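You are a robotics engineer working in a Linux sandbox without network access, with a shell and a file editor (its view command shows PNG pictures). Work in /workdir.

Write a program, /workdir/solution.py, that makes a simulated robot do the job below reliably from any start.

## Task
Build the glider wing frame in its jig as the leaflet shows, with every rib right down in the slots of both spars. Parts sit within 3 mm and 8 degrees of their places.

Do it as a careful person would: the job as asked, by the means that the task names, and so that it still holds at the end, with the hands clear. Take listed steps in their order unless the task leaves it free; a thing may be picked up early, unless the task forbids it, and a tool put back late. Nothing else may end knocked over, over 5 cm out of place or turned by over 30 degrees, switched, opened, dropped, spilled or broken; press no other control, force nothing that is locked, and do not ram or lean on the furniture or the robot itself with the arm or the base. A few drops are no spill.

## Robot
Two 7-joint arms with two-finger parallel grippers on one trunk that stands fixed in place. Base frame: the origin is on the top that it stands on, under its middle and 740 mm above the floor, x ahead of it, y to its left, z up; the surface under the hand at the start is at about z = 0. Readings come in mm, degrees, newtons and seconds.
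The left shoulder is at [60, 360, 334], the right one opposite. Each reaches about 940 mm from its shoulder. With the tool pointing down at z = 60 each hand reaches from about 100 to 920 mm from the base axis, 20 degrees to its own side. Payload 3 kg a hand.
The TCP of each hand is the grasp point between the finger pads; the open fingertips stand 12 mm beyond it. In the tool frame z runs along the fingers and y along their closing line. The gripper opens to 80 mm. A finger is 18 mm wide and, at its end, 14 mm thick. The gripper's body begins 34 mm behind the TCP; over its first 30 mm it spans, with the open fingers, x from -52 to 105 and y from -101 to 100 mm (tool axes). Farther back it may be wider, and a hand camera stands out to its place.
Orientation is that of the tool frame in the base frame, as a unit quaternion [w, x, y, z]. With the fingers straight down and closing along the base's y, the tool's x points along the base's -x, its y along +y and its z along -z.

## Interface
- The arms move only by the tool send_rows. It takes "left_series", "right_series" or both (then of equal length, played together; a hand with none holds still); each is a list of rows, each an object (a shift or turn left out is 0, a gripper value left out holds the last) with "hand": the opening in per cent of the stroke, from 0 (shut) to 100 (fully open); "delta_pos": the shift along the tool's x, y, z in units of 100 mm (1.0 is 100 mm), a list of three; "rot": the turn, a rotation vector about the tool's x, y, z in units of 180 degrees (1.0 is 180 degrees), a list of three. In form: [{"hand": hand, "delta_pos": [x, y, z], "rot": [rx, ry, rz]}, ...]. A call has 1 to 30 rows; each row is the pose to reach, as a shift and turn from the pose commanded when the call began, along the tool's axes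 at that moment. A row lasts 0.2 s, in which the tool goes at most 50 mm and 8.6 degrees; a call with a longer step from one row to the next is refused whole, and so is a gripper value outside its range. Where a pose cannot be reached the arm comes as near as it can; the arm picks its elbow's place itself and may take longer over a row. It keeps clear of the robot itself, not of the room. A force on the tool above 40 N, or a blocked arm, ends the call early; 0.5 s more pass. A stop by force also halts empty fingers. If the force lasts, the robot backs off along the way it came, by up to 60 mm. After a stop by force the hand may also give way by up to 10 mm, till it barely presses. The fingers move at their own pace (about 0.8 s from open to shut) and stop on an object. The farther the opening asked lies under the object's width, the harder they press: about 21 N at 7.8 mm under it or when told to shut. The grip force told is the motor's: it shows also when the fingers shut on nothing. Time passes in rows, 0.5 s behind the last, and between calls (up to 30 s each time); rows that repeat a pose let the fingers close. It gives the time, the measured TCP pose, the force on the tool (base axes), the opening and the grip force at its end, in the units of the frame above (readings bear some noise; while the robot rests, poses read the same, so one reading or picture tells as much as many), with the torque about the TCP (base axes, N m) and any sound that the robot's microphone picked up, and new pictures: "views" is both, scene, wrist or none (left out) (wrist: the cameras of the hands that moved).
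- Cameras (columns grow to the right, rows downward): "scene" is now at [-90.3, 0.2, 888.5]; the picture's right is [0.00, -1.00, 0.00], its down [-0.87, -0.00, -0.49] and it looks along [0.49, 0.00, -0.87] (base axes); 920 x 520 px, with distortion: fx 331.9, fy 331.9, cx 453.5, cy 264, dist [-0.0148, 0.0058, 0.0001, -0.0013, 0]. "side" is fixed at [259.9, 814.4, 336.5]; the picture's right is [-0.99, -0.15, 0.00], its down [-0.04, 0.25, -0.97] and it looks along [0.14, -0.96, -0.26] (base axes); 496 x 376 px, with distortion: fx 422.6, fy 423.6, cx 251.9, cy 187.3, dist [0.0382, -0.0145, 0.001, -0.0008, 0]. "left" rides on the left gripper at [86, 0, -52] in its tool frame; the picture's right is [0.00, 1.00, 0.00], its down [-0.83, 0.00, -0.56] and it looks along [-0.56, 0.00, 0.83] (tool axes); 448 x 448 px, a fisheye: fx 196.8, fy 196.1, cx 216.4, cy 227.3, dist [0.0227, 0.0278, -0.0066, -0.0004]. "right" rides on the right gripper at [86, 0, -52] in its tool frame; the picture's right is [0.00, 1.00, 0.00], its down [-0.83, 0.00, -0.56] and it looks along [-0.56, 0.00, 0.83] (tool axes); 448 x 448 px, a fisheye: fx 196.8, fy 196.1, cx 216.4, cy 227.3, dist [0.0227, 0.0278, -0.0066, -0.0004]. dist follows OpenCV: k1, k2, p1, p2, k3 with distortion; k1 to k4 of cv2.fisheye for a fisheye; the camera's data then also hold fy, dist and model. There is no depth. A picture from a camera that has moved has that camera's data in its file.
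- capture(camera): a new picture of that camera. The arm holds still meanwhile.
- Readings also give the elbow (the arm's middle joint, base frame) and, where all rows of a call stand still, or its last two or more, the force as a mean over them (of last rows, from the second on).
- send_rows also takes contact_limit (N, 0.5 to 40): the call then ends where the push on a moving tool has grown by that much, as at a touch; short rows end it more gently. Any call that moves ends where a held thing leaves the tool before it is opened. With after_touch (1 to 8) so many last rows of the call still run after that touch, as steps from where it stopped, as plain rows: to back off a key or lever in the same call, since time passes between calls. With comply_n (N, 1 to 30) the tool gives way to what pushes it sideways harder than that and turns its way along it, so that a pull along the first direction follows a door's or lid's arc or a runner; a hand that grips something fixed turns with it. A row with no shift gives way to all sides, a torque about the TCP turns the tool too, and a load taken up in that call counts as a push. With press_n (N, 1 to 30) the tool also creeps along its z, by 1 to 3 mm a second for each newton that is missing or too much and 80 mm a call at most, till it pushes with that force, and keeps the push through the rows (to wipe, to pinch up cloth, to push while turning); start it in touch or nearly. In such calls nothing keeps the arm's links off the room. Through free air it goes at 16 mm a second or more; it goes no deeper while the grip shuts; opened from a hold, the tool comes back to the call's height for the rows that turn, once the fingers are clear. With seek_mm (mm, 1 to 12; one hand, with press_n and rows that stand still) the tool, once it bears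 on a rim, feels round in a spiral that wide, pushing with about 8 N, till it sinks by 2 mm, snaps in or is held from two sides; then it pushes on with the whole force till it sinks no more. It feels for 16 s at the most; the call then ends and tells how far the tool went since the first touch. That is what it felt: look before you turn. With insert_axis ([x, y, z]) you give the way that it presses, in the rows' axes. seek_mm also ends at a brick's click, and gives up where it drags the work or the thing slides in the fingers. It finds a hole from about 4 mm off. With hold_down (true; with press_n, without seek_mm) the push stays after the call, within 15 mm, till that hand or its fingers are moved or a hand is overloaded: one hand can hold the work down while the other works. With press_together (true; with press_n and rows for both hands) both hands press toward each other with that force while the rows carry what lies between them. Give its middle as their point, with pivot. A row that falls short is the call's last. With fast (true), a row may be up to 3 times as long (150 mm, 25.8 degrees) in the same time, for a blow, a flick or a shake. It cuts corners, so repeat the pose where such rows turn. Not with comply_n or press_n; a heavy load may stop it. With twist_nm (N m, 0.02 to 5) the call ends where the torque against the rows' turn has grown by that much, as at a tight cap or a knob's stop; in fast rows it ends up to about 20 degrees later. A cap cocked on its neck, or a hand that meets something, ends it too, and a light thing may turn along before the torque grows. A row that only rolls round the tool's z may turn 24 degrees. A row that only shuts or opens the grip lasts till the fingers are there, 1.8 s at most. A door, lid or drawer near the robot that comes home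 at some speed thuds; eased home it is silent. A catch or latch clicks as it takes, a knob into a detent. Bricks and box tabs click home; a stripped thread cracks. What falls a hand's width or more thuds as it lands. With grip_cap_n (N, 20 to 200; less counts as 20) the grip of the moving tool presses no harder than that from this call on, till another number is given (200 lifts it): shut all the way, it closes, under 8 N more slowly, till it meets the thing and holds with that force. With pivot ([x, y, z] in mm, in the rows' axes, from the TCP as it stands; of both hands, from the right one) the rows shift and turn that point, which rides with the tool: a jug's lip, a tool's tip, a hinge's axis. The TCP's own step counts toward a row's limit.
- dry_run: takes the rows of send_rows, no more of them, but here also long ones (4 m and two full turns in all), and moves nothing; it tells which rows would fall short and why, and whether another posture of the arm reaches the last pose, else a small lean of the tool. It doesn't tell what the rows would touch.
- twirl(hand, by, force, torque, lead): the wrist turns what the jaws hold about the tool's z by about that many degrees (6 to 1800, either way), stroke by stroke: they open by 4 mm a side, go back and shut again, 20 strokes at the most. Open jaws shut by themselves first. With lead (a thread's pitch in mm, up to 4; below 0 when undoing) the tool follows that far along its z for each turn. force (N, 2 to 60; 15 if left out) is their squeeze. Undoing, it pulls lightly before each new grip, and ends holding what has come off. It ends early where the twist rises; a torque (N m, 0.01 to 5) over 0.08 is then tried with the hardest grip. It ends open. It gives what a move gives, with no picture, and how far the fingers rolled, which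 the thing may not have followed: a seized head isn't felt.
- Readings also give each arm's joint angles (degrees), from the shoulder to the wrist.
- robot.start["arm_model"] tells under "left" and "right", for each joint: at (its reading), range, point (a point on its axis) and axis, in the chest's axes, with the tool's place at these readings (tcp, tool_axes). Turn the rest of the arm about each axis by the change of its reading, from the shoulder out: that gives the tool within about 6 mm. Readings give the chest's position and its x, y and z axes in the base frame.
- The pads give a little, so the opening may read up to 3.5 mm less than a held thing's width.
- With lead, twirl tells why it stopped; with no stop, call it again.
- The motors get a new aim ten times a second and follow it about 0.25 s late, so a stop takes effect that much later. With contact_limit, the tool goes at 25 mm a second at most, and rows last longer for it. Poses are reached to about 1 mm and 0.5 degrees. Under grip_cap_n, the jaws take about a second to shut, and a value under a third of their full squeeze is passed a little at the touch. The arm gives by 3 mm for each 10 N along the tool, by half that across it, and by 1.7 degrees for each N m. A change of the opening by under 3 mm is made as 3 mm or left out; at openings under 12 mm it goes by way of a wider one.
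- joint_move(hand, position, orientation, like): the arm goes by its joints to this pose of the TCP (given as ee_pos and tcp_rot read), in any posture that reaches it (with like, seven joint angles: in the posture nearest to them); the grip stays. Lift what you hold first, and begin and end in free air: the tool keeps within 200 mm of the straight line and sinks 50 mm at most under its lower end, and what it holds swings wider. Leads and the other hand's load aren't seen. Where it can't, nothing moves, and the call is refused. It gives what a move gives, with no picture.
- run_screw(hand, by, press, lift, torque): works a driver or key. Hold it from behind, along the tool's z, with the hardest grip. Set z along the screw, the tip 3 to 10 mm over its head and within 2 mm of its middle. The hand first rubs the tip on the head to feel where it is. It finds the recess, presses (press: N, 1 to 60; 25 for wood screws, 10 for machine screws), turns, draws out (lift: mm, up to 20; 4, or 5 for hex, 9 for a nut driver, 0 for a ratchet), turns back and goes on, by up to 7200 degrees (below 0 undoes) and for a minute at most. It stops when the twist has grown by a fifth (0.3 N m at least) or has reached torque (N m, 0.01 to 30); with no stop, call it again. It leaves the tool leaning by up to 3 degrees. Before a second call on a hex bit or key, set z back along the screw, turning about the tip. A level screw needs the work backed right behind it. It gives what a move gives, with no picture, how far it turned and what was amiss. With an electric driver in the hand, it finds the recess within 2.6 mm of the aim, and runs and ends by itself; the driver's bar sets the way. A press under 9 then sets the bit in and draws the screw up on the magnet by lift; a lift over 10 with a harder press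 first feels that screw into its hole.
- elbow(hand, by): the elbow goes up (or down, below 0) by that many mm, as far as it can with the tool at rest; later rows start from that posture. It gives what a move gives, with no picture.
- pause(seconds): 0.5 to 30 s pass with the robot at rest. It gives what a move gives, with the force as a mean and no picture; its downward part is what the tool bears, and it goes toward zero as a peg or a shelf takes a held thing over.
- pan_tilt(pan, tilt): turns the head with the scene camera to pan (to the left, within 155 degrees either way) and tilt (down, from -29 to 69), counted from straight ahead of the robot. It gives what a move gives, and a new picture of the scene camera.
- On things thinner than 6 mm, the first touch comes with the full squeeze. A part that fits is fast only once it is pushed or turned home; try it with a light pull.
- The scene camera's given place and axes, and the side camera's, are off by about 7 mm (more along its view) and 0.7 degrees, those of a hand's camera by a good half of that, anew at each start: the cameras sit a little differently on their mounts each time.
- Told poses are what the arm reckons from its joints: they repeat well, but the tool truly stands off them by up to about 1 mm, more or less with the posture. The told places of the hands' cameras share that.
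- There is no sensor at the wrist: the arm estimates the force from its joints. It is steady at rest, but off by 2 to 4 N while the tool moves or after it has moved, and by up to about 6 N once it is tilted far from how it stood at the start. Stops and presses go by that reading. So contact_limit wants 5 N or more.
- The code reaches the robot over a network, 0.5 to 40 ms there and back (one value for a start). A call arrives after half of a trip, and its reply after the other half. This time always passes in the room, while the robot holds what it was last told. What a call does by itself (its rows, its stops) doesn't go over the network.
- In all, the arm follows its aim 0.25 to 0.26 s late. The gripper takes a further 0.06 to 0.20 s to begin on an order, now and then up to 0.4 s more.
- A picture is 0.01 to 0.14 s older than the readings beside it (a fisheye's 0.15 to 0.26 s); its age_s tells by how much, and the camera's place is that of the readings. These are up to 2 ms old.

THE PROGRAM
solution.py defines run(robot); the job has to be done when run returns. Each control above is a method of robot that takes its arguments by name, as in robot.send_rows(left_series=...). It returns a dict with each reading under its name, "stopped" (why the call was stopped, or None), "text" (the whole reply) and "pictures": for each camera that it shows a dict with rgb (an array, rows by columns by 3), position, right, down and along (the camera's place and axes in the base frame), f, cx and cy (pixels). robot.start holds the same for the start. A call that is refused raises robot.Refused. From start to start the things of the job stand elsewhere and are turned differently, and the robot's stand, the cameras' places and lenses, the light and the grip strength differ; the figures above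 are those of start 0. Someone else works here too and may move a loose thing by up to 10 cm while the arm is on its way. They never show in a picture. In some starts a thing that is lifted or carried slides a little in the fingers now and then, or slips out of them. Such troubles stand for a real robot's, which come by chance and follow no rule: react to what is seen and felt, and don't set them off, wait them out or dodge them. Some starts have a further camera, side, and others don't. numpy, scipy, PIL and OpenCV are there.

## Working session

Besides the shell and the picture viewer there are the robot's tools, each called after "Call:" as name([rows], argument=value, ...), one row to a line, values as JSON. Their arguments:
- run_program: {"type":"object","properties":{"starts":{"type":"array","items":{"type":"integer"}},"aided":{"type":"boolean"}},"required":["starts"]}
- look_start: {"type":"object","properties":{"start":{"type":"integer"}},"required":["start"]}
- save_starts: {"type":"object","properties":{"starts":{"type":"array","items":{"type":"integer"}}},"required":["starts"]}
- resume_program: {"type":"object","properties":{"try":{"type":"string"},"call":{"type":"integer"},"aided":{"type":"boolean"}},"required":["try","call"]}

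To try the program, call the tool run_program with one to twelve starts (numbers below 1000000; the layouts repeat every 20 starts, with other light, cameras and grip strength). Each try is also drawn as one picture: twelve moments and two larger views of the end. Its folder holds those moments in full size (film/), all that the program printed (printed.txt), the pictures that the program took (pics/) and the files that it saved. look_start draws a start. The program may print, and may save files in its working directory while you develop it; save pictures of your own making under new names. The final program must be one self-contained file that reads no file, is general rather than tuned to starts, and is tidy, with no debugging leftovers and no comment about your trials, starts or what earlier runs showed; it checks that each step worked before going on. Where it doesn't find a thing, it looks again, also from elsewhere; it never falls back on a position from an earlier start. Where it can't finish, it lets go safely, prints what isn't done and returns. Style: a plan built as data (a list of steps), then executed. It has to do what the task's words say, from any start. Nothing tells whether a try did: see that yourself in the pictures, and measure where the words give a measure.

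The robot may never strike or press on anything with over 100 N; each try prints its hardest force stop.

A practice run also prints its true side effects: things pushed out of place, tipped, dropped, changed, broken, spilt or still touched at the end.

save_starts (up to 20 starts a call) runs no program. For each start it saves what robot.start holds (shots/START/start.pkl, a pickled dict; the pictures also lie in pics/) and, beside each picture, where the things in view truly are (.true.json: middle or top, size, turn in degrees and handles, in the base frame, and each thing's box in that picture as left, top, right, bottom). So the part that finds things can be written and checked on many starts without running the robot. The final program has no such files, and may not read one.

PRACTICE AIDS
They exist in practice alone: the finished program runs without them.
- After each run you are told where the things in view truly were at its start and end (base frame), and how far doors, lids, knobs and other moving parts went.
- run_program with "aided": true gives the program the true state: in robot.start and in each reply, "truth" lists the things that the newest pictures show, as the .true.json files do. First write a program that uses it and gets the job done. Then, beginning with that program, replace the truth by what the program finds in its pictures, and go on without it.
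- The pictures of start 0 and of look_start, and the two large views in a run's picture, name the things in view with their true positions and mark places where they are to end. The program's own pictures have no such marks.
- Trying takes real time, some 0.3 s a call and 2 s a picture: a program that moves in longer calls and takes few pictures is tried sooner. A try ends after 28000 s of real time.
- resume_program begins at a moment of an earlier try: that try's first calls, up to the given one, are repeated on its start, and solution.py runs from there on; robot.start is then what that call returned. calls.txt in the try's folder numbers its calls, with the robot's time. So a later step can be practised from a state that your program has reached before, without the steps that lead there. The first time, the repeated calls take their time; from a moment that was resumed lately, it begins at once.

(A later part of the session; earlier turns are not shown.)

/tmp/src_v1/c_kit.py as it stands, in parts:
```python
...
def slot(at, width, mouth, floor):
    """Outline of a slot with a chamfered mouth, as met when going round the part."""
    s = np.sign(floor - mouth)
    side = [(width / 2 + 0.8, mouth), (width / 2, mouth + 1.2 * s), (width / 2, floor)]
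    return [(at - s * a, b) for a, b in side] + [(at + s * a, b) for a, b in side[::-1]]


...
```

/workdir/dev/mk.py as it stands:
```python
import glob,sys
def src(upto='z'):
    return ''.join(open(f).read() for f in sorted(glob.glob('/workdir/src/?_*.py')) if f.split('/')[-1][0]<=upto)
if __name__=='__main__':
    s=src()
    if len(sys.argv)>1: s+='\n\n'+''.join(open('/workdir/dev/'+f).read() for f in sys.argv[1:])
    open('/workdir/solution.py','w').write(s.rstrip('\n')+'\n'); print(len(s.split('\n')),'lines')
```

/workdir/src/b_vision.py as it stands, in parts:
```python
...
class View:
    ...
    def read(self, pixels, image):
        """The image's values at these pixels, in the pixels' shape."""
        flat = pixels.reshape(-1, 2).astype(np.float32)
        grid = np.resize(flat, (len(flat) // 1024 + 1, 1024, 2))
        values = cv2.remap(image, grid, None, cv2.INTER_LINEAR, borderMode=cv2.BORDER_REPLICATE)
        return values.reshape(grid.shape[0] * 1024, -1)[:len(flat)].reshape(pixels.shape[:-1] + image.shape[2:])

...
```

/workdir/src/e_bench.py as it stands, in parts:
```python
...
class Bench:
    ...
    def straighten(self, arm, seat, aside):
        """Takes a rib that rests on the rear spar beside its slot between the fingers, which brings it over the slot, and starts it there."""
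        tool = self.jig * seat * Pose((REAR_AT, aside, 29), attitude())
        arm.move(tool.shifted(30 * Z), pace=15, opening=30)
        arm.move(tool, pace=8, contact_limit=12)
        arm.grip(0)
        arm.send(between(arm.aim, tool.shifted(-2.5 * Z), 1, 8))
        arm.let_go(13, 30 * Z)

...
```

```bash
cd /workdir && cat src/b_vision.py src/c_kit.py
```

```text
# ---------------------------------------------------------------- vision


@dataclass(frozen=True)
class Paint:
    """A colour: its tint under white light, and its brightness against the surroundings."""
    tint: tuple
    leeway: float
    darkest: float = 0.0
    brightest: float = 99.0

    @property
    def needs_light(self):
        """Whether it is told by being brighter than the table, which holds only on faces that look up."""
        return self.darkest > 1


class View:
    """A picture in linear light, with its lens and the camera's pose (axes: right, down, along)."""

    def __init__(self, picture):
        self.pose = Pose(picture['position'], np.c_[picture['right'], picture['down'], picture['along']])
        self.focal = np.array([picture['f'], picture.get('fy', picture['f'])])
        self.centre = np.array([picture['cx'], picture['cy']])
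        self.dist = np.asarray(picture['dist'], float)
        self.fisheye = picture.get('model') == 'fisheye'
        self.rgb = np.asarray(picture['rgb'], np.uint8)
        self.light = cv2.GaussianBlur((self.rgb.astype(np.float32) / 255) ** 2.2, (0, 0), 0.7) + 5e-4
        self.covers = []

    def project(self, points):
        x, y, z = np.moveaxis(self.pose.inv()(points), -1, 0)
        k = self.dist
        if self.fisheye:
            r = np.hypot(x, y) + 1e-9
            t = np.minimum(np.arctan2(r, z), 1.6)
            s = t * (1 + t**2 * (k[0] + t**2 * (k[1] + t**2 * (k[2] + t**2 * k[3])))) / r
            u, v = x * s, y * s
        else:
            x, y = (np.clip(c / np.maximum(z, 1.0), -2, 2) for c in (x, y))
            r2 = x * x + y * y
            s = 1 + r2 * (k[0] + r2 * (k[1] + r2 * k[4]))
            u = x * s + 2 * k[2] * x * y + k[3] * (r2 + 2 * x * x)
            v = y * s + k[2] * (r2 + 2 * y * y) + 2 * k[3] * x * y
        return np.stack([u, v], -1) * self.focal + self.centre

    def inside(self, pixels):
        height, width = self.rgb.shape[:2]
        ok = (pixels > 3).all(-1) & (pixels < (width - 4, height - 4)).all(-1)
        return ok & (np.linalg.norm(pixels - self.centre, axis=-1) < (1.1 if self.fisheye else 2) * self.focal[0])

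    def shows(self, points, bodies):
        """Which points are in the picture and hidden neither by the hand nor by the bodies."""
        ok = self.inside(self.project(points))
        ok[ok] = ~hidden(points[ok], self.pose.p, self.covers + bodies)
        return ok

    def read(self, pixels, image):
        """The image's values at these pixels, in the pixels' shape."""
        flat = pixels.reshape(-1, 2).astype(np.float32)
        grid = np.resize(flat, (len(flat) // 1024 + 1, 1024, 2))
        values = cv2.remap(image, grid, None, cv2.INTER_LINEAR, borderMode=cv2.BORDER_REPLICATE)
        return values.reshape(grid.shape[0] * 1024, -1)[:len(flat)].reshape(pixels.shape[:-1] + image.shape[2:])

    def likeness(self, paint):
        """An image, 0 to 1, of how much each pixel looks like the paint."""
        level = self.light.mean(2)
        tint = self.light / level[..., None]
        greyish = (np.ptp(tint, axis=2) < 0.8) & (tint[..., 1] < 1.1) & (level > 0.01) & (level < 0.8)
        tint = tint / np.median(tint[greyish], axis=0)
        tint = tint / tint.mean(2, keepdims=True) - 1
        wanted = np.array(paint.tint) - 1
        strength = np.clip(tint @ wanted / (wanted @ wanted + 1e-6), 0.65, 1.5)
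        miss = np.linalg.norm(tint - strength[..., None] * wanted, axis=2)
        window = 2 * int(70 * self.focal[0] / max(self.pose.p[2] * 1.2, 100)) + 1
        ground = np.where(greyish, level, np.median(level[greyish])) if paint.needs_light and self.fisheye else level.clip(0, 1)
        around = cv2.medianBlur((255 * ground ** (1 / 2.2)).astype(np.uint8), window)
        contrast = level / ((around / 255) ** 2.2 + 1e-3)
        lit = ramp(contrast, 0.7 * paint.darkest, paint.darkest + 1e-3) * ramp(-contrast, -1.8 * paint.brightest, -paint.brightest)
        return (lit * np.exp(-((miss / paint.leeway) ** 2))).astype(np.float32)

    def uncovered(self, bodies):
        """An image that is 0 where the hand or the bodies are, and 1 elsewhere."""
        height, width = self.rgb.shape[:2]
        pixels = np.stack(np.meshgrid(np.arange(1.0, width + 1, 3), np.arange(1.0, height + 1, 3)), -1)
        lens = cv2.fisheye if self.fisheye else cv2
        rays = lens.undistortPoints(((pixels - self.centre) / self.focal).reshape(-1, 1, 2), np.eye(3), self.dist)[:, 0]
        far = self.pose(2000 * unit(np.c_[rays, np.ones(len(rays))]))
        free = ~hidden(far, self.pose.p, self.covers + bodies).reshape(pixels.shape[:2])
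        return cv2.erode(free.repeat(3, 0).repeat(3, 1)[:height, :width].astype(np.uint8), np.ones((3, 3), np.uint8))

    def evidence(self, paint, bodies):
        """An image of three layers, all 0 on the bodies: for or against the paint, and twice the direction of edges as cosine and sine."""
        light = 116 * self.light / (cv2.GaussianBlur(self.light.mean(2), (0, 0), 4)[..., None] + 0.004) ** 0.55
        down, right = np.gradient(light, axis=(0, 1))
        double = ((right + 1j * down) ** 2).sum(2)
        double *= ramp(np.abs(double) ** 0.5, 1.5, 5) / (np.abs(double) + 1e-6)
        shown = self.uncovered(bodies) * self.inside(np.indices(double.shape[::-1]).T)
        return (np.dstack([self.likeness(paint) - 0.35, double.real, double.imag]) * shown[..., None]).astype(np.float32)


def sweep(views, paint, probes, others, centre, span, cell, yaws, lifts=(0,)):
    """Slides a pattern of probes (x, y, z, weight) over the table, within span of the centre.

    Returns the peaks, best first, as (score, pose).
    """
    images = [view.likeness(paint) * view.uncovered(others) for view in views]
    n, margin = int(span / cell), int(np.hypot(*probes[:, :2].T).max() / cell) + 2
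    ticks = cell * np.arange(-n - margin, n + margin + 1)
    ground = np.stack(np.meshgrid(centre[0] + ticks, centre[1] + ticks, [0.0], indexing='ij'), -1)[:, :, 0]
    layers = {}

    def layer(z):
        if z not in layers:
            pixels = [view.project(ground + z * Z) for view in views]
            inside = [view.inside(p) for view, p in zip(views, pixels)]
            total = sum(view.read(p, image) * ok for view, p, image, ok in zip(views, pixels, images, inside))
            layers[z] = (total / np.maximum(sum(inside), 1)).astype(np.float32)
        return layers[z]

    poses = list(itertools.product(lifts, yaws))
    best, which = np.full((2 * n + 1,) * 2, -9, np.float32), np.zeros((2 * n + 1,) * 2, int)
    for number, (lift, yaw) in enumerate(poses):
        score = np.zeros_like(best)
        cells = np.round(probes[:, :3] @ turn(Z, yaw).T[:, :2] / cell).astype(int) + margin
        for (i, j), (z, weight) in zip(cells, probes[:, 2:]):
            score = cv2.scaleAdd(layer(cell * round((z + lift) / cell))[i:i + 2 * n + 1, j:j + 2 * n + 1], weight, score)
        which[score > best] = number
        best = np.maximum(best, score)
    peaks = np.argwhere((best == cv2.dilate(best, np.ones((9, 9), np.uint8))) & (best > 0.1))
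    found = []
    for i, j in sorted(peaks, key=lambda ij: -best[tuple(ij)])[:60]:
        lift, yaw = poses[which[i, j]]
        found.append((float(best[i, j]), Pose(ground[i + margin, j + margin] + lift * Z, turn(Z, yaw))))
    return found


def settle(kind, pose, views, maps, spread, rounds):
    """Draws poses of a part about this one, round by round nearer to those in which it covers its paint and lies on edges.

    maps: what View.evidence() gives for each view. spread: how far each of the six steps, about the part's middle, may be off.
    Returns the merit and the pose.
    """
    draw, mean, scatter = np.random.default_rng(0), np.zeros(6), np.diag(np.square(spread))
    centred, shape, some = pose * Pose(kind.middle), kind.shape.crosswise(), slice(None, None, len(kind.shape.points) // 150 | 1)
    for _ in range(rounds):
        steps = draw.multivariate_normal(mean, scatter, 150)
        turns = (centred.R @ Rotation.from_rotvec(np.radians(steps[:, 3:])).as_matrix()).transpose(0, 2, 1)
        skin, edge = ((points - kind.middle) @ turns + centred(steps[:, None, :3]) for points in (kind.skin[0], shape.points[some]))
        facing = kind.skin[1] @ turns
        along, face_a, face_b = (vectors[some] @ turns for vectors in (shape.along, shape.face_a, shape.face_b))
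        merit = 0.05 * edge[..., 2].min(1).clip(None, 0)
        telling = ramp(facing[..., 2], 0.2, 0.6) if kind.paint.needs_light else 1
        for view, evidence in zip(views, maps):
            painted = telling * dot(facing, unit(view.pose.p - skin)).clip(0) * view.read(view.project(skin), evidence)[..., 0]
            a, b = (dot(face, unit(view.pose.p - edge)) > 0 for face in (face_a, face_b))
            pixels = view.project(edge)
            u, v = np.moveaxis(unit(view.project(edge + along) - pixels), -1, 0)
            _, cos, sin = np.moveaxis(view.read(pixels, evidence), -1, 0)
            weight = shape.weight[some] * ((a != b) + 0.3 * (a & b))
            merit += (3 * painted.mean(1) + (weight * ((v * v - u * u) * cos - 2 * u * v * sin)).sum(1) / weight.sum(1)) / len(views)
        best = np.argsort(-merit)[:20]
        mean, scatter = steps[best].mean(0), 0.7 * np.cov(steps[best].T) + 0.3 * scatter
    return merit[best].mean(), centred.nudged(mean) * Pose(-kind.middle)


def image_normals(view, points, along):
    pixels = view.project(points)
    tangent = unit(view.project(points + 0.2 * along) - pixels)
    return pixels, np.stack([-tangent[..., 1], tangent[..., 0]], -1)


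def summit(values, steps, best):
    """Where each row of values peaks, to a fraction of a step, given the index best of its top."""
    left, top, right = (values[np.arange(len(best)), best + i] for i in (-1, 0, 1))
    return steps[best] + 0.5 * (steps[1] - steps[0]) * ((left - right) / (left - 2 * top + right - 1e-9)).clip(-1, 1), top


def profiles(view, pixels, normals, steps):
    """The light along each normal, scaled so that its differences count about as grey levels do."""
    light = view.read(pixels[:, None] + normals[:, None] * steps[:, None], view.light)
    return 116 * light / (light.mean((1, 2), keepdims=True) + 0.004) ** 0.55


def edge_profiles(view, pixels, normals, reach):
    """Offsets (px) along the normals, the change of colour at each, and where that change peaks."""
    steps = np.arange(-reach - 1.0, reach + 1.01, 0.5)
    light = profiles(view, pixels, normals, steps)
    slope = np.linalg.norm(light[:, 2:] - light[:, :-2], axis=2)
    peaks = np.pad((slope[:, 1:-1] >= slope[:, :-2]) & (slope[:, 1:-1] >= slope[:, 2:]), ((0, 0), (1, 1)))
    return steps[1:-1], slope, peaks


def find_edges(view, pixels, normals, reach):
    """Offset (px) and strength of the best colour edge along each normal."""
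    steps, slope, peaks = edge_profiles(view, pixels, normals, reach)
    merit = peaks * np.sqrt(slope) * np.exp(-0.5 * (steps / reach) ** 2)
    offset, strength = summit(slope, steps, merit.argmax(1).clip(1))
    return offset, strength * peaks.any(1)


def find_lines(view, pixels, normals, reach):
    """Offset (px) and strength of the clearest thin line along each normal."""
    steps = np.arange(-reach - 4.0, reach + 4.01, 0.5)
    beside = normals[:, ::-1] * (1, -1)
    light = gaussian_filter1d(np.mean([profiles(view, pixels + s * beside, normals, steps) for s in (-1, 0, 1)], 0), 2, axis=1)
    mid = light[:, 7:-7]
    ridge = np.sqrt(((mid - light[:, :-14]) * (mid - light[:, 14:])).sum(2).clip(0))
    return summit(ridge, steps[7:-7], ridge[:, 1:-1].argmax(1) + 1)


def seen_edges(shape, pose, view, others):
    """The shape's edge points that the view shows.

    Returns their pixels, their outward normals, how far each of the six steps moves them along these,
    which of them lie on the silhouette, and their weights.
    """
    sight = unit(pose.inv()(view.pose.p) - shape.points)
    a, b = (sight * shape.face_a).sum(1), (sight * shape.face_b).sum(1)
    rim = (a > 0) != (b > 0)
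    crease = (np.minimum(a, b) > 0.2) & ((shape.face_a * shape.face_b).sum(1) < 0.6)
    index = np.flatnonzero((rim | crease) & (np.abs((sight * shape.along).sum(1)) < 0.97))
    index = index[view.shows(pose(shape.points[index] + 0.4 * sight[index]), [(shape, pose)] + others)]
    points = shape.points[index]
    pixels, normals = image_normals(view, pose(points), shape.along[index] @ pose.R.T)
    outward = view.project(pose(points + 0.1 * (shape.face_a + shape.face_b)[index])) - pixels
    normals[(normals * outward).sum(1) < 0] *= -1
    slope = [((view.project(pose.nudged(0.01 * e)(points)) - pixels) * normals).sum(1) / 0.01 for e in np.eye(6)]
    return pixels, normals, np.stack(slope, 1), rim[index], shape.weight[index]


def align(shape, paint, pose, views, others, spans, blur=1.0, doubt=0.01):
    """Tries a grid of steps, up to spans either way, for the shape that lies best on edges and round the paint.

    doubt is what a step to the end of a span costs.
    """
    count = min(41, int(3e4 ** (1 / np.count_nonzero(spans)))) | 1
    steps = np.array(list(itertools.product(*[np.linspace(-span, span, count if span else 1) for span in spans])), np.float32)
    score = -doubt * ((steps / np.maximum(spans, 1e-3)) ** 2).sum(1)
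    for view in views:
        pixels, normals, slope, rim, worth = seen_edges(shape, pose, view, others)
        offsets, change, peaks = edge_profiles(view, pixels, normals, 40)
        painted = view.read(pixels[:, None] + normals[:, None] * offsets[:, None], view.likeness(paint))
        enclosed = rim[:, None] * (np.roll(painted, 4, 1) - np.roll(painted, -4, 1))
        merit = gaussian_filter1d(5 * blur * peaks * ramp(change, 2, 8) + 0.5 * enclosed, 2 * blur, axis=1)
        for row, moves in zip(merit * worth[:, None], slope):
            score += np.interp(steps @ moves, offsets, row) / max(worth.sum(), 50)
    return pose.nudged(steps[score.argmax()])


def refine(shape, pose, views, others, freedom, reaches=(3, 2, 2, 1.5, 1.5)):
    """Fits the shape's edges to the views. freedom: how far each of the six steps may be off.

    Returns the pose and the share of its edges that the views bear out.
    """
    first, freedom = pose, np.maximum(np.asarray(freedom, float), 1e-3)
    for reach in reaches:
        found = []
        for view in views:
            pixels, normals, slope, _, worth = seen_edges(shape, pose, view, others)
            found.append((slope, worth, *find_edges(view, pixels, normals, reach)))
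        slope, worth, offset, strength = map(np.concatenate, zip(*found))
        step, drift = np.zeros(6), first.to(pose)
        for _ in range(4):
            miss = offset - slope @ step
            weight = worth * ramp(strength, 2, 10) / (1 + (miss / (0.25 * reach)) ** 2) ** 2
            step = np.linalg.solve((slope.T * weight) @ slope + np.diag(freedom**-2), (slope.T * weight) @ offset - drift / freedom**2)
        pose = pose.nudged(step)
< truncated lines 269-282 >
...orm(other.inv()(peak.p) * (0.3, 1, 0)) > 10 for other in peaks):
                peaks.append(peak)
    poses = guesses + [peak * Pose(-R @ kind.middle, R) for peak in peaks for R in kind.tumbles]
    spread = np.array((8, 4, 4, 15, 500 / kind.length, 500 / kind.length))
    for images, scale, rounds, keep in ((coarse, 1, 2, 16), (coarse, 0.7, 4, 6)):
        fits = sorted((settle(kind, pose, views, images, scale * spread, rounds) for pose in poses), key=lambda fit: -fit[0])
        poses = []
        for _, pose in fits:
            if len(poses) < keep and not any(kind.alike(pose, other) for other in poses):
                poses.append(pose)
    fits = []
    for pose in poses:
        pose = align(kind.painted, kind.paint, pose, views, others + [(kind.shape, pose)], (20, 0, 0, 0, 0, 0))
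        merit, pose = settle(kind, pose, views, fine, 0.3 * spread, 6)
        pose, share = refine(kind.shape.crosswise(), pose, views, others, np.r_[2, 2, 2, spread[3:] / 3])
        fits.append((pose, (share + merit) / 2))
    return sorted(fits, key=lambda fit: -fit[1])


def fit_lines(lines, pose, views, others, freedom, camera_freedom, reaches):
    """Fits printed lines (points, directions) to the views, and with them the camera's seat on its mount.

    The views' poses are corrected. Returns the pose and the share of the lines that was found.
    """
    leeway = np.maximum(np.r_[freedom, camera_freedom], 1e-3)
    told = [view.pose for view in views]

    def settle(steps):
        for view, at in zip(views, told):
            view.pose = at.nudged(steps[6:])
        return pose.nudged(steps[:6])

    def misses(steps):
        at = settle(steps)
        return np.concatenate([((view.project(at(points)) - pixels) * normals).sum(1) * weight
                               for view, (points, pixels, normals, weight) in zip(views, found)] + [0.2 * steps / leeway])

    steps = np.zeros(12)
    for reach in reaches:
        at, found = settle(steps), []
        for view in views:
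            points, along = (a[view.shows(at(lines[0]), others)] for a in lines)
            pixels, normals = image_normals(view, at(points), along @ at.R.T)
            offset, strength = find_lines(view, pixels, normals, reach)
            found.append((points, pixels + offset[:, None] * normals, normals, ramp(strength, 1, 4)))
        steps = least_squares(misses, steps, x_scale=leeway, loss='cauchy', f_scale=reach / 6, max_nfev=25).x
    matched = (np.abs(misses(steps)[:-12]) < 0.8) & (np.concatenate([f[3] for f in found]) > 0.5)
    return settle(steps), matched.sum() / max(len(matched), 50)


def hand_eye(tools, sights, jig, mount):
    """Corrects the jig's place and turn, and the camera's seat on the tool, till both agree with several views.

    sights: where the camera saw itself, in the jig's frame, from each of the tool's poses. The arm's readings of these poses are
    less sure of the tool's place than of its turn.
    """
    leeway, arm_error = np.array((10, 10, 1e-3, 1e-3, 1e-3, 2, 4, 4, 4, 0.5, 0.5, 0.5)), np.repeat((0.4, 0.15), 3)

    def misses(steps):
        at, seat = jig.nudged(steps[:6]), mount.nudged(steps[6:])
        return np.concatenate([(tool * seat).to(at * sight) / arm_error for tool, sight in zip(tools, sights)] + [steps / leeway])

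    steps = least_squares(misses, np.zeros(12), x_scale=leeway).x
    return jig.nudged(steps[:6]), mount.nudged(steps[6:])


# ---------------------------------------------------------------- the kit, as measured

ORANGE = Paint((2.45, 0.49, 0.07), 0.35, darkest=0.25)
WHITE = Paint((1.0, 1.0, 1.0), 0.25, darkest=1.9)
BLUE = Paint((0.19, 0.65, 2.16), 0.4)
YELLOW = Paint((1.85, 1.1, 0.05), 0.25)
GREEN = Paint((0.7, 1.25, 1.05), 0.14)
LIGHT_WOOD = Paint((1.45, 1.02, 0.53), 0.2, darkest=0.4)
DARK_WOOD = Paint((1.74, 0.83, 0.43), 0.16, brightest=0.7)
BLACK = Paint((1.0, 1.0, 1.0), 0.45, brightest=0.35)
INK = Paint((0.85, 1.1, 1.05), 0.4, brightest=0.55)

# The jig's frame: the origin is on the board, in the middle of the main spar's line; x points to the rear spar.
BOARD_HEIGHT = 9.0
REAR_AT, TUBE_AT, TUBE_SEAT = 62.0, 22.0, 19.0
STATIONS = {30: 200, 90: 180, 150: 160}


def slot(at, width, mouth, floor):
    """Outline of a slot with a chamfered mouth, as met when going round the part."""
    s = np.sign(floor - mouth)
    side = [(width / 2 + 0.8, mouth), (width / 2, mouth + 1.2 * s), (width / 2, floor)]
    return [(at - s * a, b) for a, b in side] + [(at + s * a, b) for a, b in side[::-1]]


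def spar_shape(height):
    slots = [p for at in (150, 90, 30, -30, -90, -150) for p in slot(at, 6.8, height, height / 2)]
    return Shape(Prism([(-170, 0), (170, 0), (170, height)] + slots + [(-170, height)], -2.5, 2.5))


def rib_top(x, chord, height):
    """Height of a rib's upper edge at x behind its main notch."""
    s = np.clip(x / chord + 0.3, 0, 1)
    nose = 0.3 + 0.7 * np.sqrt(np.clip(1 - (1 - s / 0.3) ** 2, 0, 1))
    tail = 0.03 + 9.7 * (0.2969 * s**0.5 - 0.126 * s - 0.3516 * s**2 + 0.2843 * s**3 - 0.1015 * s**4)
    return height * np.where(s < 0.3, nose, tail) + np.interp(s, (0, 0.07, 0.25, 0.43, 0.8, 1), (-0.15, -0.4, 0, -0.25, 0, 0.4))


def rib_shape(chord, height):
    s = np.array([0, .004, .012, .025, .05, .08, .12, .17, .23, .3, .37, .45, .55, .65, .75, .85, .93, 1])
    x = (s - 0.3) * chord
    under = [(a, 0.3 * height * (1 - np.sqrt(1 - (1 - b / 0.17) ** 2))) for a, b in zip(x, s) if 0 < b < 0.18]
    top = [(a, rib_top(a, chord, height)) for a in x[::-1] if abs(a - TUBE_AT) > 7]
    notch = slot(TUBE_AT, 8.8, rib_top(TUBE_AT, chord, height), TUBE_SEAT)
    top = [p for p in top if p[0] > TUBE_AT] + notch + [p for p in top if p[0] < TUBE_AT]
    return Shape(Prism(under + slot(0, 5.8, 0, 10.3) + slot(REAR_AT, 5.8, 0, 7.3) + [(x[-1], 0)] + top, -3, 3))


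def strokes(*ends):
    """Points and directions along printed lines, each given by its two ends."""
    rows = [(p, unit(np.subtract(b, a))) for a, b in ends for p in np.linspace(a, b, int(np.linalg.norm(np.subtract(b, a)) / 5) + 1)]
    return np.array(rows).transpose(1, 0, 2)


def pattern(yes, no):
    """Probes for sweep(): places that have the paint, and places that have not."""
    return np.array([(*p, 1 / len(yes)) for p in yes] + [(*p, -1 / len(no)) for p in no])


def rectangle(x0, x1, y0, y1, z, step=20):
    xs, ys = (np.arange(a + step / 2, b, step) for a, b in ((x0, x1), (y0, y1)))
    return [(x, y, z) for x in xs for y in (y0, y1)] + [(x, y, z) for x in (x0, x1) for y in ys]


def top_pattern(shape):
    """Probes along the top of an upright part, beside it and beyond its ends."""
    x, y, z = shape.points.T
    ridge = [(at, z[np.abs(x - at) < 4].max()) for at in np.linspace(x.min() + 4, x.max() - 4, 14)]
    beyond = [(at + s * d, top) for s, (at, top) in ((-1, ridge[0]), (1, ridge[-1])) for d in (11, 15, 19, 23)]

    def pairs(places, apart):
        return [(at, s * apart, top) for at, top in places for s in (-1, 1)]

    return pattern(pairs(ridge, 0.6 * y.max()), pairs(ridge[::2], y.max() + 7) + pairs(beyond, 0.6 * y.max()))


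def borders(panels, scale):
    """Points along the borders of the leaflet's panels, drawn to this scale about their middles."""
    corners = np.array(panels, float)
    corners = scale * corners + (1 - scale) * corners.mean(1, keepdims=True)
    points = np.concatenate([corners + t * (np.roll(corners, 1, 1) - corners) for t in (0.2, 0.5, 0.8)])
    return SHEET(np.insert(points.reshape(-1, 2), 2, 0, axis=1))


JIG_SHAPE = Shape(box(-75, 155, -195, 195, -BOARD_HEIGHT, 0), spacing=20)
JIG_RIM = Shape(*[box(x, x + 5, -195, 195, -BOARD_HEIGHT, 0) for x in (-75, 150)], spacing=1000)
JIG_PATTERN = pattern(rectangle(-63, 143, -183, 183, 0, 40) + [(x, y, 0) for x in (-10, 10, 23, 52, 72, 85) for y in (-60, 0, 60)],
                      rectangle(-73, 153, -193, 193, 0, 40) + [(x, y, 0) for x in (0, REAR_AT) for y in range(-160, 161, 40)])
JIG_LINES = strokes(*[((a, s * y, 0), (b, s * y, 0)) for y, chord in STATIONS.items() for s in (-1, 1)
                      for a, b in ((5 - 0.3 * chord, -8), (8, 54), (70, 0.7 * chord - 5))],
                    *[((x, a, 0), (x, b, 0)) for x in (0, REAR_AT) for a, b in ((-82, -38), (-22, 22), (38, 82))])

# The rails of the racks beside and behind the jig, which the fingers keep off.
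RAILS = Shape(*[box(x0, x1, *sorted((s * y0, s * y1)), -BOARD_HEIGHT, top) for s in (-1, 1)
                for x0, x1, y0, y1, top in ((180, 280, 110, 130, 1), (54, 72, 241, 359, -1), (154, 172, 241, 359, -1))], spacing=20)

# Beyond the racks the hands stay above the height of a carton, and they never leave the bench sideways.
KEEP_OUT = Shape(*[box(-900, 900, *sorted((s * near, s * 1500)), -100, top) for s in (-1, 1) for near, top in ((415, 45), (475, 1500))],
                 spacing=1000)

# The leaflet's frame: the origin is on the table, under the middle of the sheet's foot; x points away from the reader.
SHEET = Pose((0, 0, 6), turn(Y, -60))
LEAFLET_SHAPE = Shape(box(0, 300, -210, 210, -120, 0, SHEET), box(0, 193, -210, 210, 0, 4), spacing=20)
DARK_PANELS = [[(225, 196), (262, 167), (226, 75), (190, 103)], [(50, 62), (86, 31), (50, -61), (14, -30)],
               [(79, -75), (79, -192), (12, -192), (12, -75)]]
LEAFLET_PATTERN = pattern(borders(DARK_PANELS, 0.85), borders(DARK_PANELS, 1.15))


CUBE_TURNS = Rotation.create_group('O').as_matrix().round()


@dataclass(eq=False)
class Kind:
    """A kind of part. Its frame: x along it, y across it, z up from its underside."""
    name: str
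    paint: Paint
    shape: Shape    # the first prism bears the paint
    count: int
    width: float    # between the fingers
    grip: tuple     # where the TCP is on it
    openings: tuple
    leans: list     # (pitch, roll, yaw) that the hand may have on it, the best first
    reversible: bool = True

    def __post_init__(self):
        self.painted = Shape(self.shape.prisms[0])
        self.pattern = top_pattern(self.painted)
        low, high = self.painted.points.min(0), self.painted.points.max(0)
        self.middle, self.length = (low + high) / 2, high[0] - low[0]
        self.skin = self.shape.prisms[0].skin(7)
        xs, beyond = np.linspace(-0.45, 0.45, 14) * self.length, [s * (self.length / 2 + d) for s in (-1, 1) for d in (10, 15, 20, 25)]
        self.bar = pattern([(x, 0, 0) for x in xs], [(x, y, 0) for x in xs[::2] for y in (-30, 30)] + [(x, 0, 0) for x in beyond])
        self.slender = self.length > 100
        self.sides = [R for R in CUBE_TURNS if R[0, 0] or not self.slender]
        self.tumbles = [R @ turn(X if self.slender else Z, half)
                        for R in self.sides if R[0, 0] >= 0 or not self.reversible for half in (0, 45)]
        self.stations = np.arange(10, self.length - (5 if self.reversible else 30), 16) - self.length / 2 if self.slender else [0]

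    def turned(self, pose, yaw):
        """The pose turned about the part's middle."""
        return pose * Pose(self.middle - turn(Z, yaw) @ self.middle, turn(Z, yaw))

    def twins(self, pose):
        """The poses in which the part looks the same as in this one."""
        return [pose, self.turned(pose, 180)] if self.reversible else [pose]

    def upright(self, pose, ground=BOARD_HEIGHT):
        """The part standing at the height ground, with the place and the turn of this pose."""
        R = turn(Z, pose.yaw)
        return Pose((pose(self.middle) - R @ self.middle) * (1, 1, 0) + ground * Z, R)

    def apart(self, pose, other):
        """How far apart, seen from above, the part's middles are in two poses."""
        return np.linalg.norm((pose(self.middle) - other(self.middle))[:2])

    def alike(self, pose, other):
        """Whether the part lies about the same in two poses, but for a shift along itself."""
        shift = (pose(self.middle) - other(self.middle)) @ pose.R
        return np.linalg.norm(shift[1:]) < 4 and any(twin.off(other)[1] < 15 for twin in self.twins(pose))

    def squared(self, pose):
        """The pose without a slight roll, which the fingers undo. Of a square part, any face will do for the top."""
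        roll = np.degrees(np.arctan2(pose.R[2, 1], pose.R[2, 2]))
        lean, slight = ((roll + 45) % 90 - 45, 20) if self.middle[2] == self.width / 2 else (roll, 10)
        R = pose.R @ turn(X, lean * (abs(lean) > slight) - roll)
        return Pose(pose(self.middle) - R @ self.middle, R)

    def needs_turning(self, held):
        """Whether one hand alone cannot stand up a part that is held so."""
        return self.slender and held.R[2, 2] > -0.5

    def hold(self, R, station):
        """A hold with the tool's axes R, this far along the part from its middle.

        Returns the pose, in the part's frame, of fingertips that just reach both faces to be gripped; and the width between these.
        """
        tips = Pose(self.middle + station * X, R)
        points = tips.inv()(self.shape.points)
        _, y, z = points[np.abs(points[:, 0]) < 9].T
        return tips * Pose((0, (y.min() + y.max()) / 2, max(z[y < y.min() + 1].min(), z[y > y.max() - 1].min()))), np.ptp(y)

    def next_hold(self, held):
        """The hold by which the other hand takes over a part that is held so: a quarter turn nearer its top. None if there is no room."""
        x, _, z = held.inv().R.T
        way = np.sign(x[0])
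        station = held.inv().p[0] - self.middle[0] - way * (70 + 110 * max(0, way * z[0]))
        side = max((R for R in self.sides if R[0, 0] == way and abs(R[:, 2] @ z) < 0.5), key=lambda R: R[2, 2])
        return self.hold(side @ turn(Y, 180), station) if self.stations[0] <= station <= self.stations[-1] else None


def rib_kind(name, paint, chord, height):
    return Kind(name, paint, rib_shape(chord, height), 2, 6, (3.5, 0, 30), (20, 14), PITCHES, reversible=False)


ACROSS = Pose(R=turn(Z, 90))
PITCHES = [(pitch, 0, 0) for pitch in (14, 19, 7)]
ROLLS = [(0, side * roll, 0) for roll in (0, 8, 14, 19, 23, 27) for side in (1, -1)]
ANY_LEANS = sorted(itertools.product((0, 10, -10, -20, -28), (0, 10, -10), (0, 15, -15, 28, -28)),
                   key=lambda lean: np.abs(lean) @ (1, 2, 1))
SADDLE_SHAPE = Shape(Prism([(-20, 0)] + slot(0, 5.8, 0, 15) + [(20, 0), (20, 17), (-20, 17)], -26, 26, ACROSS),
                     box(-10.5, 10.5, -6, 6, 17, 35), box(-15, 15, -6, 6, 17, 20), box(-14.5, 14.5, -2.5, 2.5, 38, 40))

MAIN_SPAR = Kind('main spar', LIGHT_WOOD, spar_shape(20), 1, 5, (0, 0, 20), (22, 27, 16), ROLLS)
REAR_SPAR = Kind('rear spar', DARK_WOOD, spar_shape(14), 1, 5, (0, 0, 14), (22, 16), ROLLS)
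ORANGE_RIB = rib_kind('orange rib', ORANGE, 200, 31)
WHITE_RIB = rib_kind('white rib', WHITE, 180, 29)
BLUE_RIB = rib_kind('blue rib', BLUE, 160, 27)
TUBE = Kind('carbon tube', BLACK, Shape(box(-170, 170, -4, 4, 0, 8)), 1, 8, (0, 0, 15), (18, 14, 12), ROLLS)
SADDLE = Kind('servo saddle', YELLOW, SADDLE_SHAPE, 1, 12, (0, 0, 34), (34,), ANY_LEANS)
KINDS = [MAIN_SPAR, REAR_SPAR, ORANGE_RIB, WHITE_RIB, BLUE_RIB, TUBE, SADDLE]
```

```bash
cd /workdir && awk 'length>140 {print FILENAME": "FNR": "length}' src/*.py; python dev/mk.py log.py; python -m pyflakes solution.py 2>&1 | head
```

```text
src/e_bench.py: 658: 142
1848 lines
python3.13: No module named pyflakes
```

```bash
cd /workdir && python - <<'E'
p='src/e_bench.py'; s=open(p).read()
old='"""Takes a rib that rests on the rear spar beside its slot between the fingers, which brings it over the slot, and starts it there."""'
new='"""Closes the fingers on a rib that rests on the rear spar beside its slot. That brings it over the slot, where it is started."""'
assert old in s
open(p,'w').write(s.replace(old,new))
E
awk 'length>140 {print FILENAME": "FNR": "length}' src/*.py; python dev/mk.py log.py; cp -r src /tmp/src_v2a
```

```text
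1848 lines
```

Call:
run_program(starts=[76,56,16], aided=true)

```text
start 76: the program ran to its end; ended at 1040 s after 783 calls; force stops 0; side effects: none; picture: runs/075_start76/film.png
truly, at the start (base frame, mm): main spar middle [521.0, -55.0, 20.0], turned -90.0 degrees; rear spar middle [485.0, -55.0, 17.0], turned -90.0 degrees; wing rib middle [367.0, 290.0, 22.0], turned -90.0 degrees; wing rib middle [375.0, 245.0, 24.0], turned -90.0 degrees; wing rib middle [371.0, 200.0, 23.0], turned -90.0 degrees; wing rib middle [371.0, -310.0, 23.0], turned -90.0 degrees; wing rib middle [367.0, -355.0, 22.0], turned -90.0 degrees; wing rib middle [375.0, -400.0, 24.0], turned -90.0 degrees; carbon tube middle [449.0, -55.0, 14.0], turned -90.0 degrees; servo saddle middle [446.0, -261.0, 20.0], turned 1.0 degrees; leaflet middle [647.0, -55.0, 133.0], turned -90.0 degrees; balsa carton middle [500.0, 420.0, 30.0], turned 0.0 degrees; film carton middle [500.0, -530.0, 30.0], turned -180.0 degrees
truly, at the end (base frame, mm): main spar middle [255.0, -55.0, 19.0], turned -90.0 degrees; rear spar middle [317.0, -55.0, 16.0], turned -90.0 degrees; wing rib middle [287.0, -205.0, 23.0], turned -90.0 degrees; wing rib middle [295.0, -85.0, 25.0], turned -90.0 degrees; wing rib middle [291.0, -145.0, 24.0], turned -90.0 degrees; wing rib middle [291.0, 35.0, 24.0], turned -90.0 degrees; wing rib middle [287.0, 95.0, 23.0], turned -90.0 degrees; wing rib middle [295.0, -25.0, 25.0], turned -90.0 degrees; carbon tube middle [277.0, -55.0, 32.0], turned -90.0 degrees; servo saddle middle [318.0, -55.0, 29.0], turned 90.0 degrees; film carton middle [500.0, -530.0, 30.0], turned -180.0 degrees; balsa carton middle [500.0, 420.0, 30.0],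 turned 0.0 degrees; leaflet middle [647.0, -55.0, 133.0], turned -90.0 degrees; clip-in motor middle [524.0, 666.0, 35.0], turned -90.0 degrees
The wing frame is built.

start 56: the program ran to its end; ended at 1038 s after 771 calls; force stops 1, the hardest at 40 N; side effects: none; picture: runs/075_start56/film.png
truly, at the start (base frame, mm): main spar middle [521.0, -55.0, 20.0], turned -90.0 degrees; rear spar middle [485.0, -55.0, 17.0], turned -90.0 degrees; wing rib middle [367.0, 290.0, 22.0], turned -90.0 degrees; wing rib middle [375.0, 245.0, 24.0], turned -90.0 degrees; wing rib middle [371.0, 200.0, 23.0], turned -90.0 degrees; wing rib middle [371.0, -310.0, 23.0], turned -90.0 degrees; wing rib middle [367.0, -355.0, 22.0], turned -90.0 degrees; wing rib middle [375.0, -400.0, 24.0], turned -90.0 degrees; carbon tube middle [449.0, -55.0, 14.0], turned -90.0 degrees; servo saddle middle [446.0, -261.0, 20.0], turned 1.0 degrees; leaflet middle [647.0, -55.0, 133.0], turned -90.0 degrees; film carton middle [500.0, -530.0, 30.0], turned -180.0 degrees; balsa carton middle [500.0, 420.0, 30.0], turned 0.0 degrees
truly, at the end (base frame, mm): main spar middle [255.0, -55.0, 19.0], turned -90.0 degrees; rear spar middle [317.0, -55.0, 16.0], turned -90.0 degrees; wing rib middle [287.0, -205.0, 23.0], turned -90.0 degrees; wing rib middle [295.0, -85.0, 25.0], turned -90.0 degrees; wing rib middle [291.0, -145.0, 24.0], turned -90.0 degrees; wing rib middle [291.0, 35.0, 24.0], turned -90.0 degrees; wing rib middle [287.0, 95.0, 23.0], turned -90.0 degrees; wing rib middle [295.0, -25.0, 25.0], turned -90.0 degrees; carbon tube middle [277.0, -54.0, 32.0], turned -90.0 degrees; servo saddle middle [318.0, -56.0, 29.0], turned 90.0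 degrees; balsa carton middle [500.0, 420.0, 30.0], turned 0.0 degrees; film carton middle [500.0, -530.0, 30.0], turned -180.0 degrees; leaflet middle [647.0, -55.0, 133.0], turned -90.0 degrees; clip-in motor middle [524.0, 666.0, 35.0], turned -90.0 degrees
The wing frame is built.

start 16: the program ran to its end; ended at 1932 s after 1263 calls; force stops 6, the hardest at 48 N; side effects: none; picture: runs/075_start16/film.png
truly, at the start (base frame, mm): main spar middle [521.0, -55.0, 20.0], turned -90.0 degrees; rear spar middle [485.0, -55.0, 17.0], turned -90.0 degrees; wing rib middle [367.0, 290.0, 22.0], turned -90.0 degrees; wing rib middle [375.0, 245.0, 24.0], turned -90.0 degrees; wing rib middle [371.0, 200.0, 23.0], turned -90.0 degrees; wing rib middle [371.0, -310.0, 23.0], turned -90.0 degrees; wing rib middle [367.0, -355.0, 22.0], turned -90.0 degrees; wing rib middle [375.0, -400.0, 24.0], turned -90.0 degrees; carbon tube middle [449.0, -55.0, 14.0], turned -90.0 degrees; servo saddle middle [446.0, -261.0, 20.0], turned 1.0 degrees; leaflet middle [647.0, -55.0, 133.0], turned -90.0 degrees; balsa carton middle [500.0, 420.0, 30.0], turned 0.0 degrees; film carton middle [500.0, -530.0, 30.0], turned 180.0 degrees
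truly, at the end (base frame, mm): main spar middle [388.0, 143.0, 33.0], turned 91.0 degrees; rear spar middle [330.0, -57.0, 16.0], turned -90.0 degrees; wing rib middle [377.0, 290.0, 22.0], turned -90.0 degrees; wing rib middle [347.0, 172.0, 33.0], turned 91.0 degrees; wing rib middle [403.0, 200.0, 22.0], turned -90.0 degrees; wing rib middle [371.0, -310.0, 23.0], turned -90.0 degrees; wing rib middle [367.0, -355.0, 22.0], turned -90.0 degrees; wing rib middle [292.0, -26.0, 33.0], turned -92.0 degrees; carbon tube middle [449.0, -55.0, 14.0], turned -90.0 degrees; servo saddle middle [446.0, -261.0, 20.0], turned 1.0 degrees; film carton middle [500.0, -530.0, 30.0], turned 180.0 degrees; balsa carton middle [500.0, 422.0, 30.0], turned -1.0 degrees; leaflet middle [754.0, -70.0, 133.0], turned -72.0 degrees; clip-in motor middle [525.0, 666.0, 35.0], turned -90.0 degrees
left orange rib into both spars: the orange rib is not in its seat
left orange rib into both spars: the orange rib does not go onto the main spar
left orange rib into both spars: the fingers meet something at the orange rib
left orange rib into both spars: the fingers meet something at the orange rib
left orange rib into both spars: the fingers meet something at the orange rib
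left orange rib into both spars: the fingers meet something at the orange rib
left orange rib into both spars: the fingers meet something at the orange rib
left orange rib into both spars: the right hand did not arrive (stopped in row 6 (right hand): the force on the tool passed its limit at 48 N (the readings are from after the stop); the commanded pose is now the measured one)
left orange rib into both spars: the right hand did not arrive (out of reach)
left orange rib into both spars: the orange rib stands 3.6 mm high at the main spar and 11.6 mm at the rear one
left orange rib into both spars: the orange rib stands 3.4 mm high at the main spar and 10.7 mm at the rear one
left orange rib into both spars: the orange rib stands 3.8 mm high at the main spar and 10.5 mm at the rear one
Not done: left orange rib into both spars; right white rib into both spars; left white rib into both spars; right blue rib into both spars; left blue rib into both spars; every rib right down; carbon tube into the notches; servo saddle astride the rear spar
```

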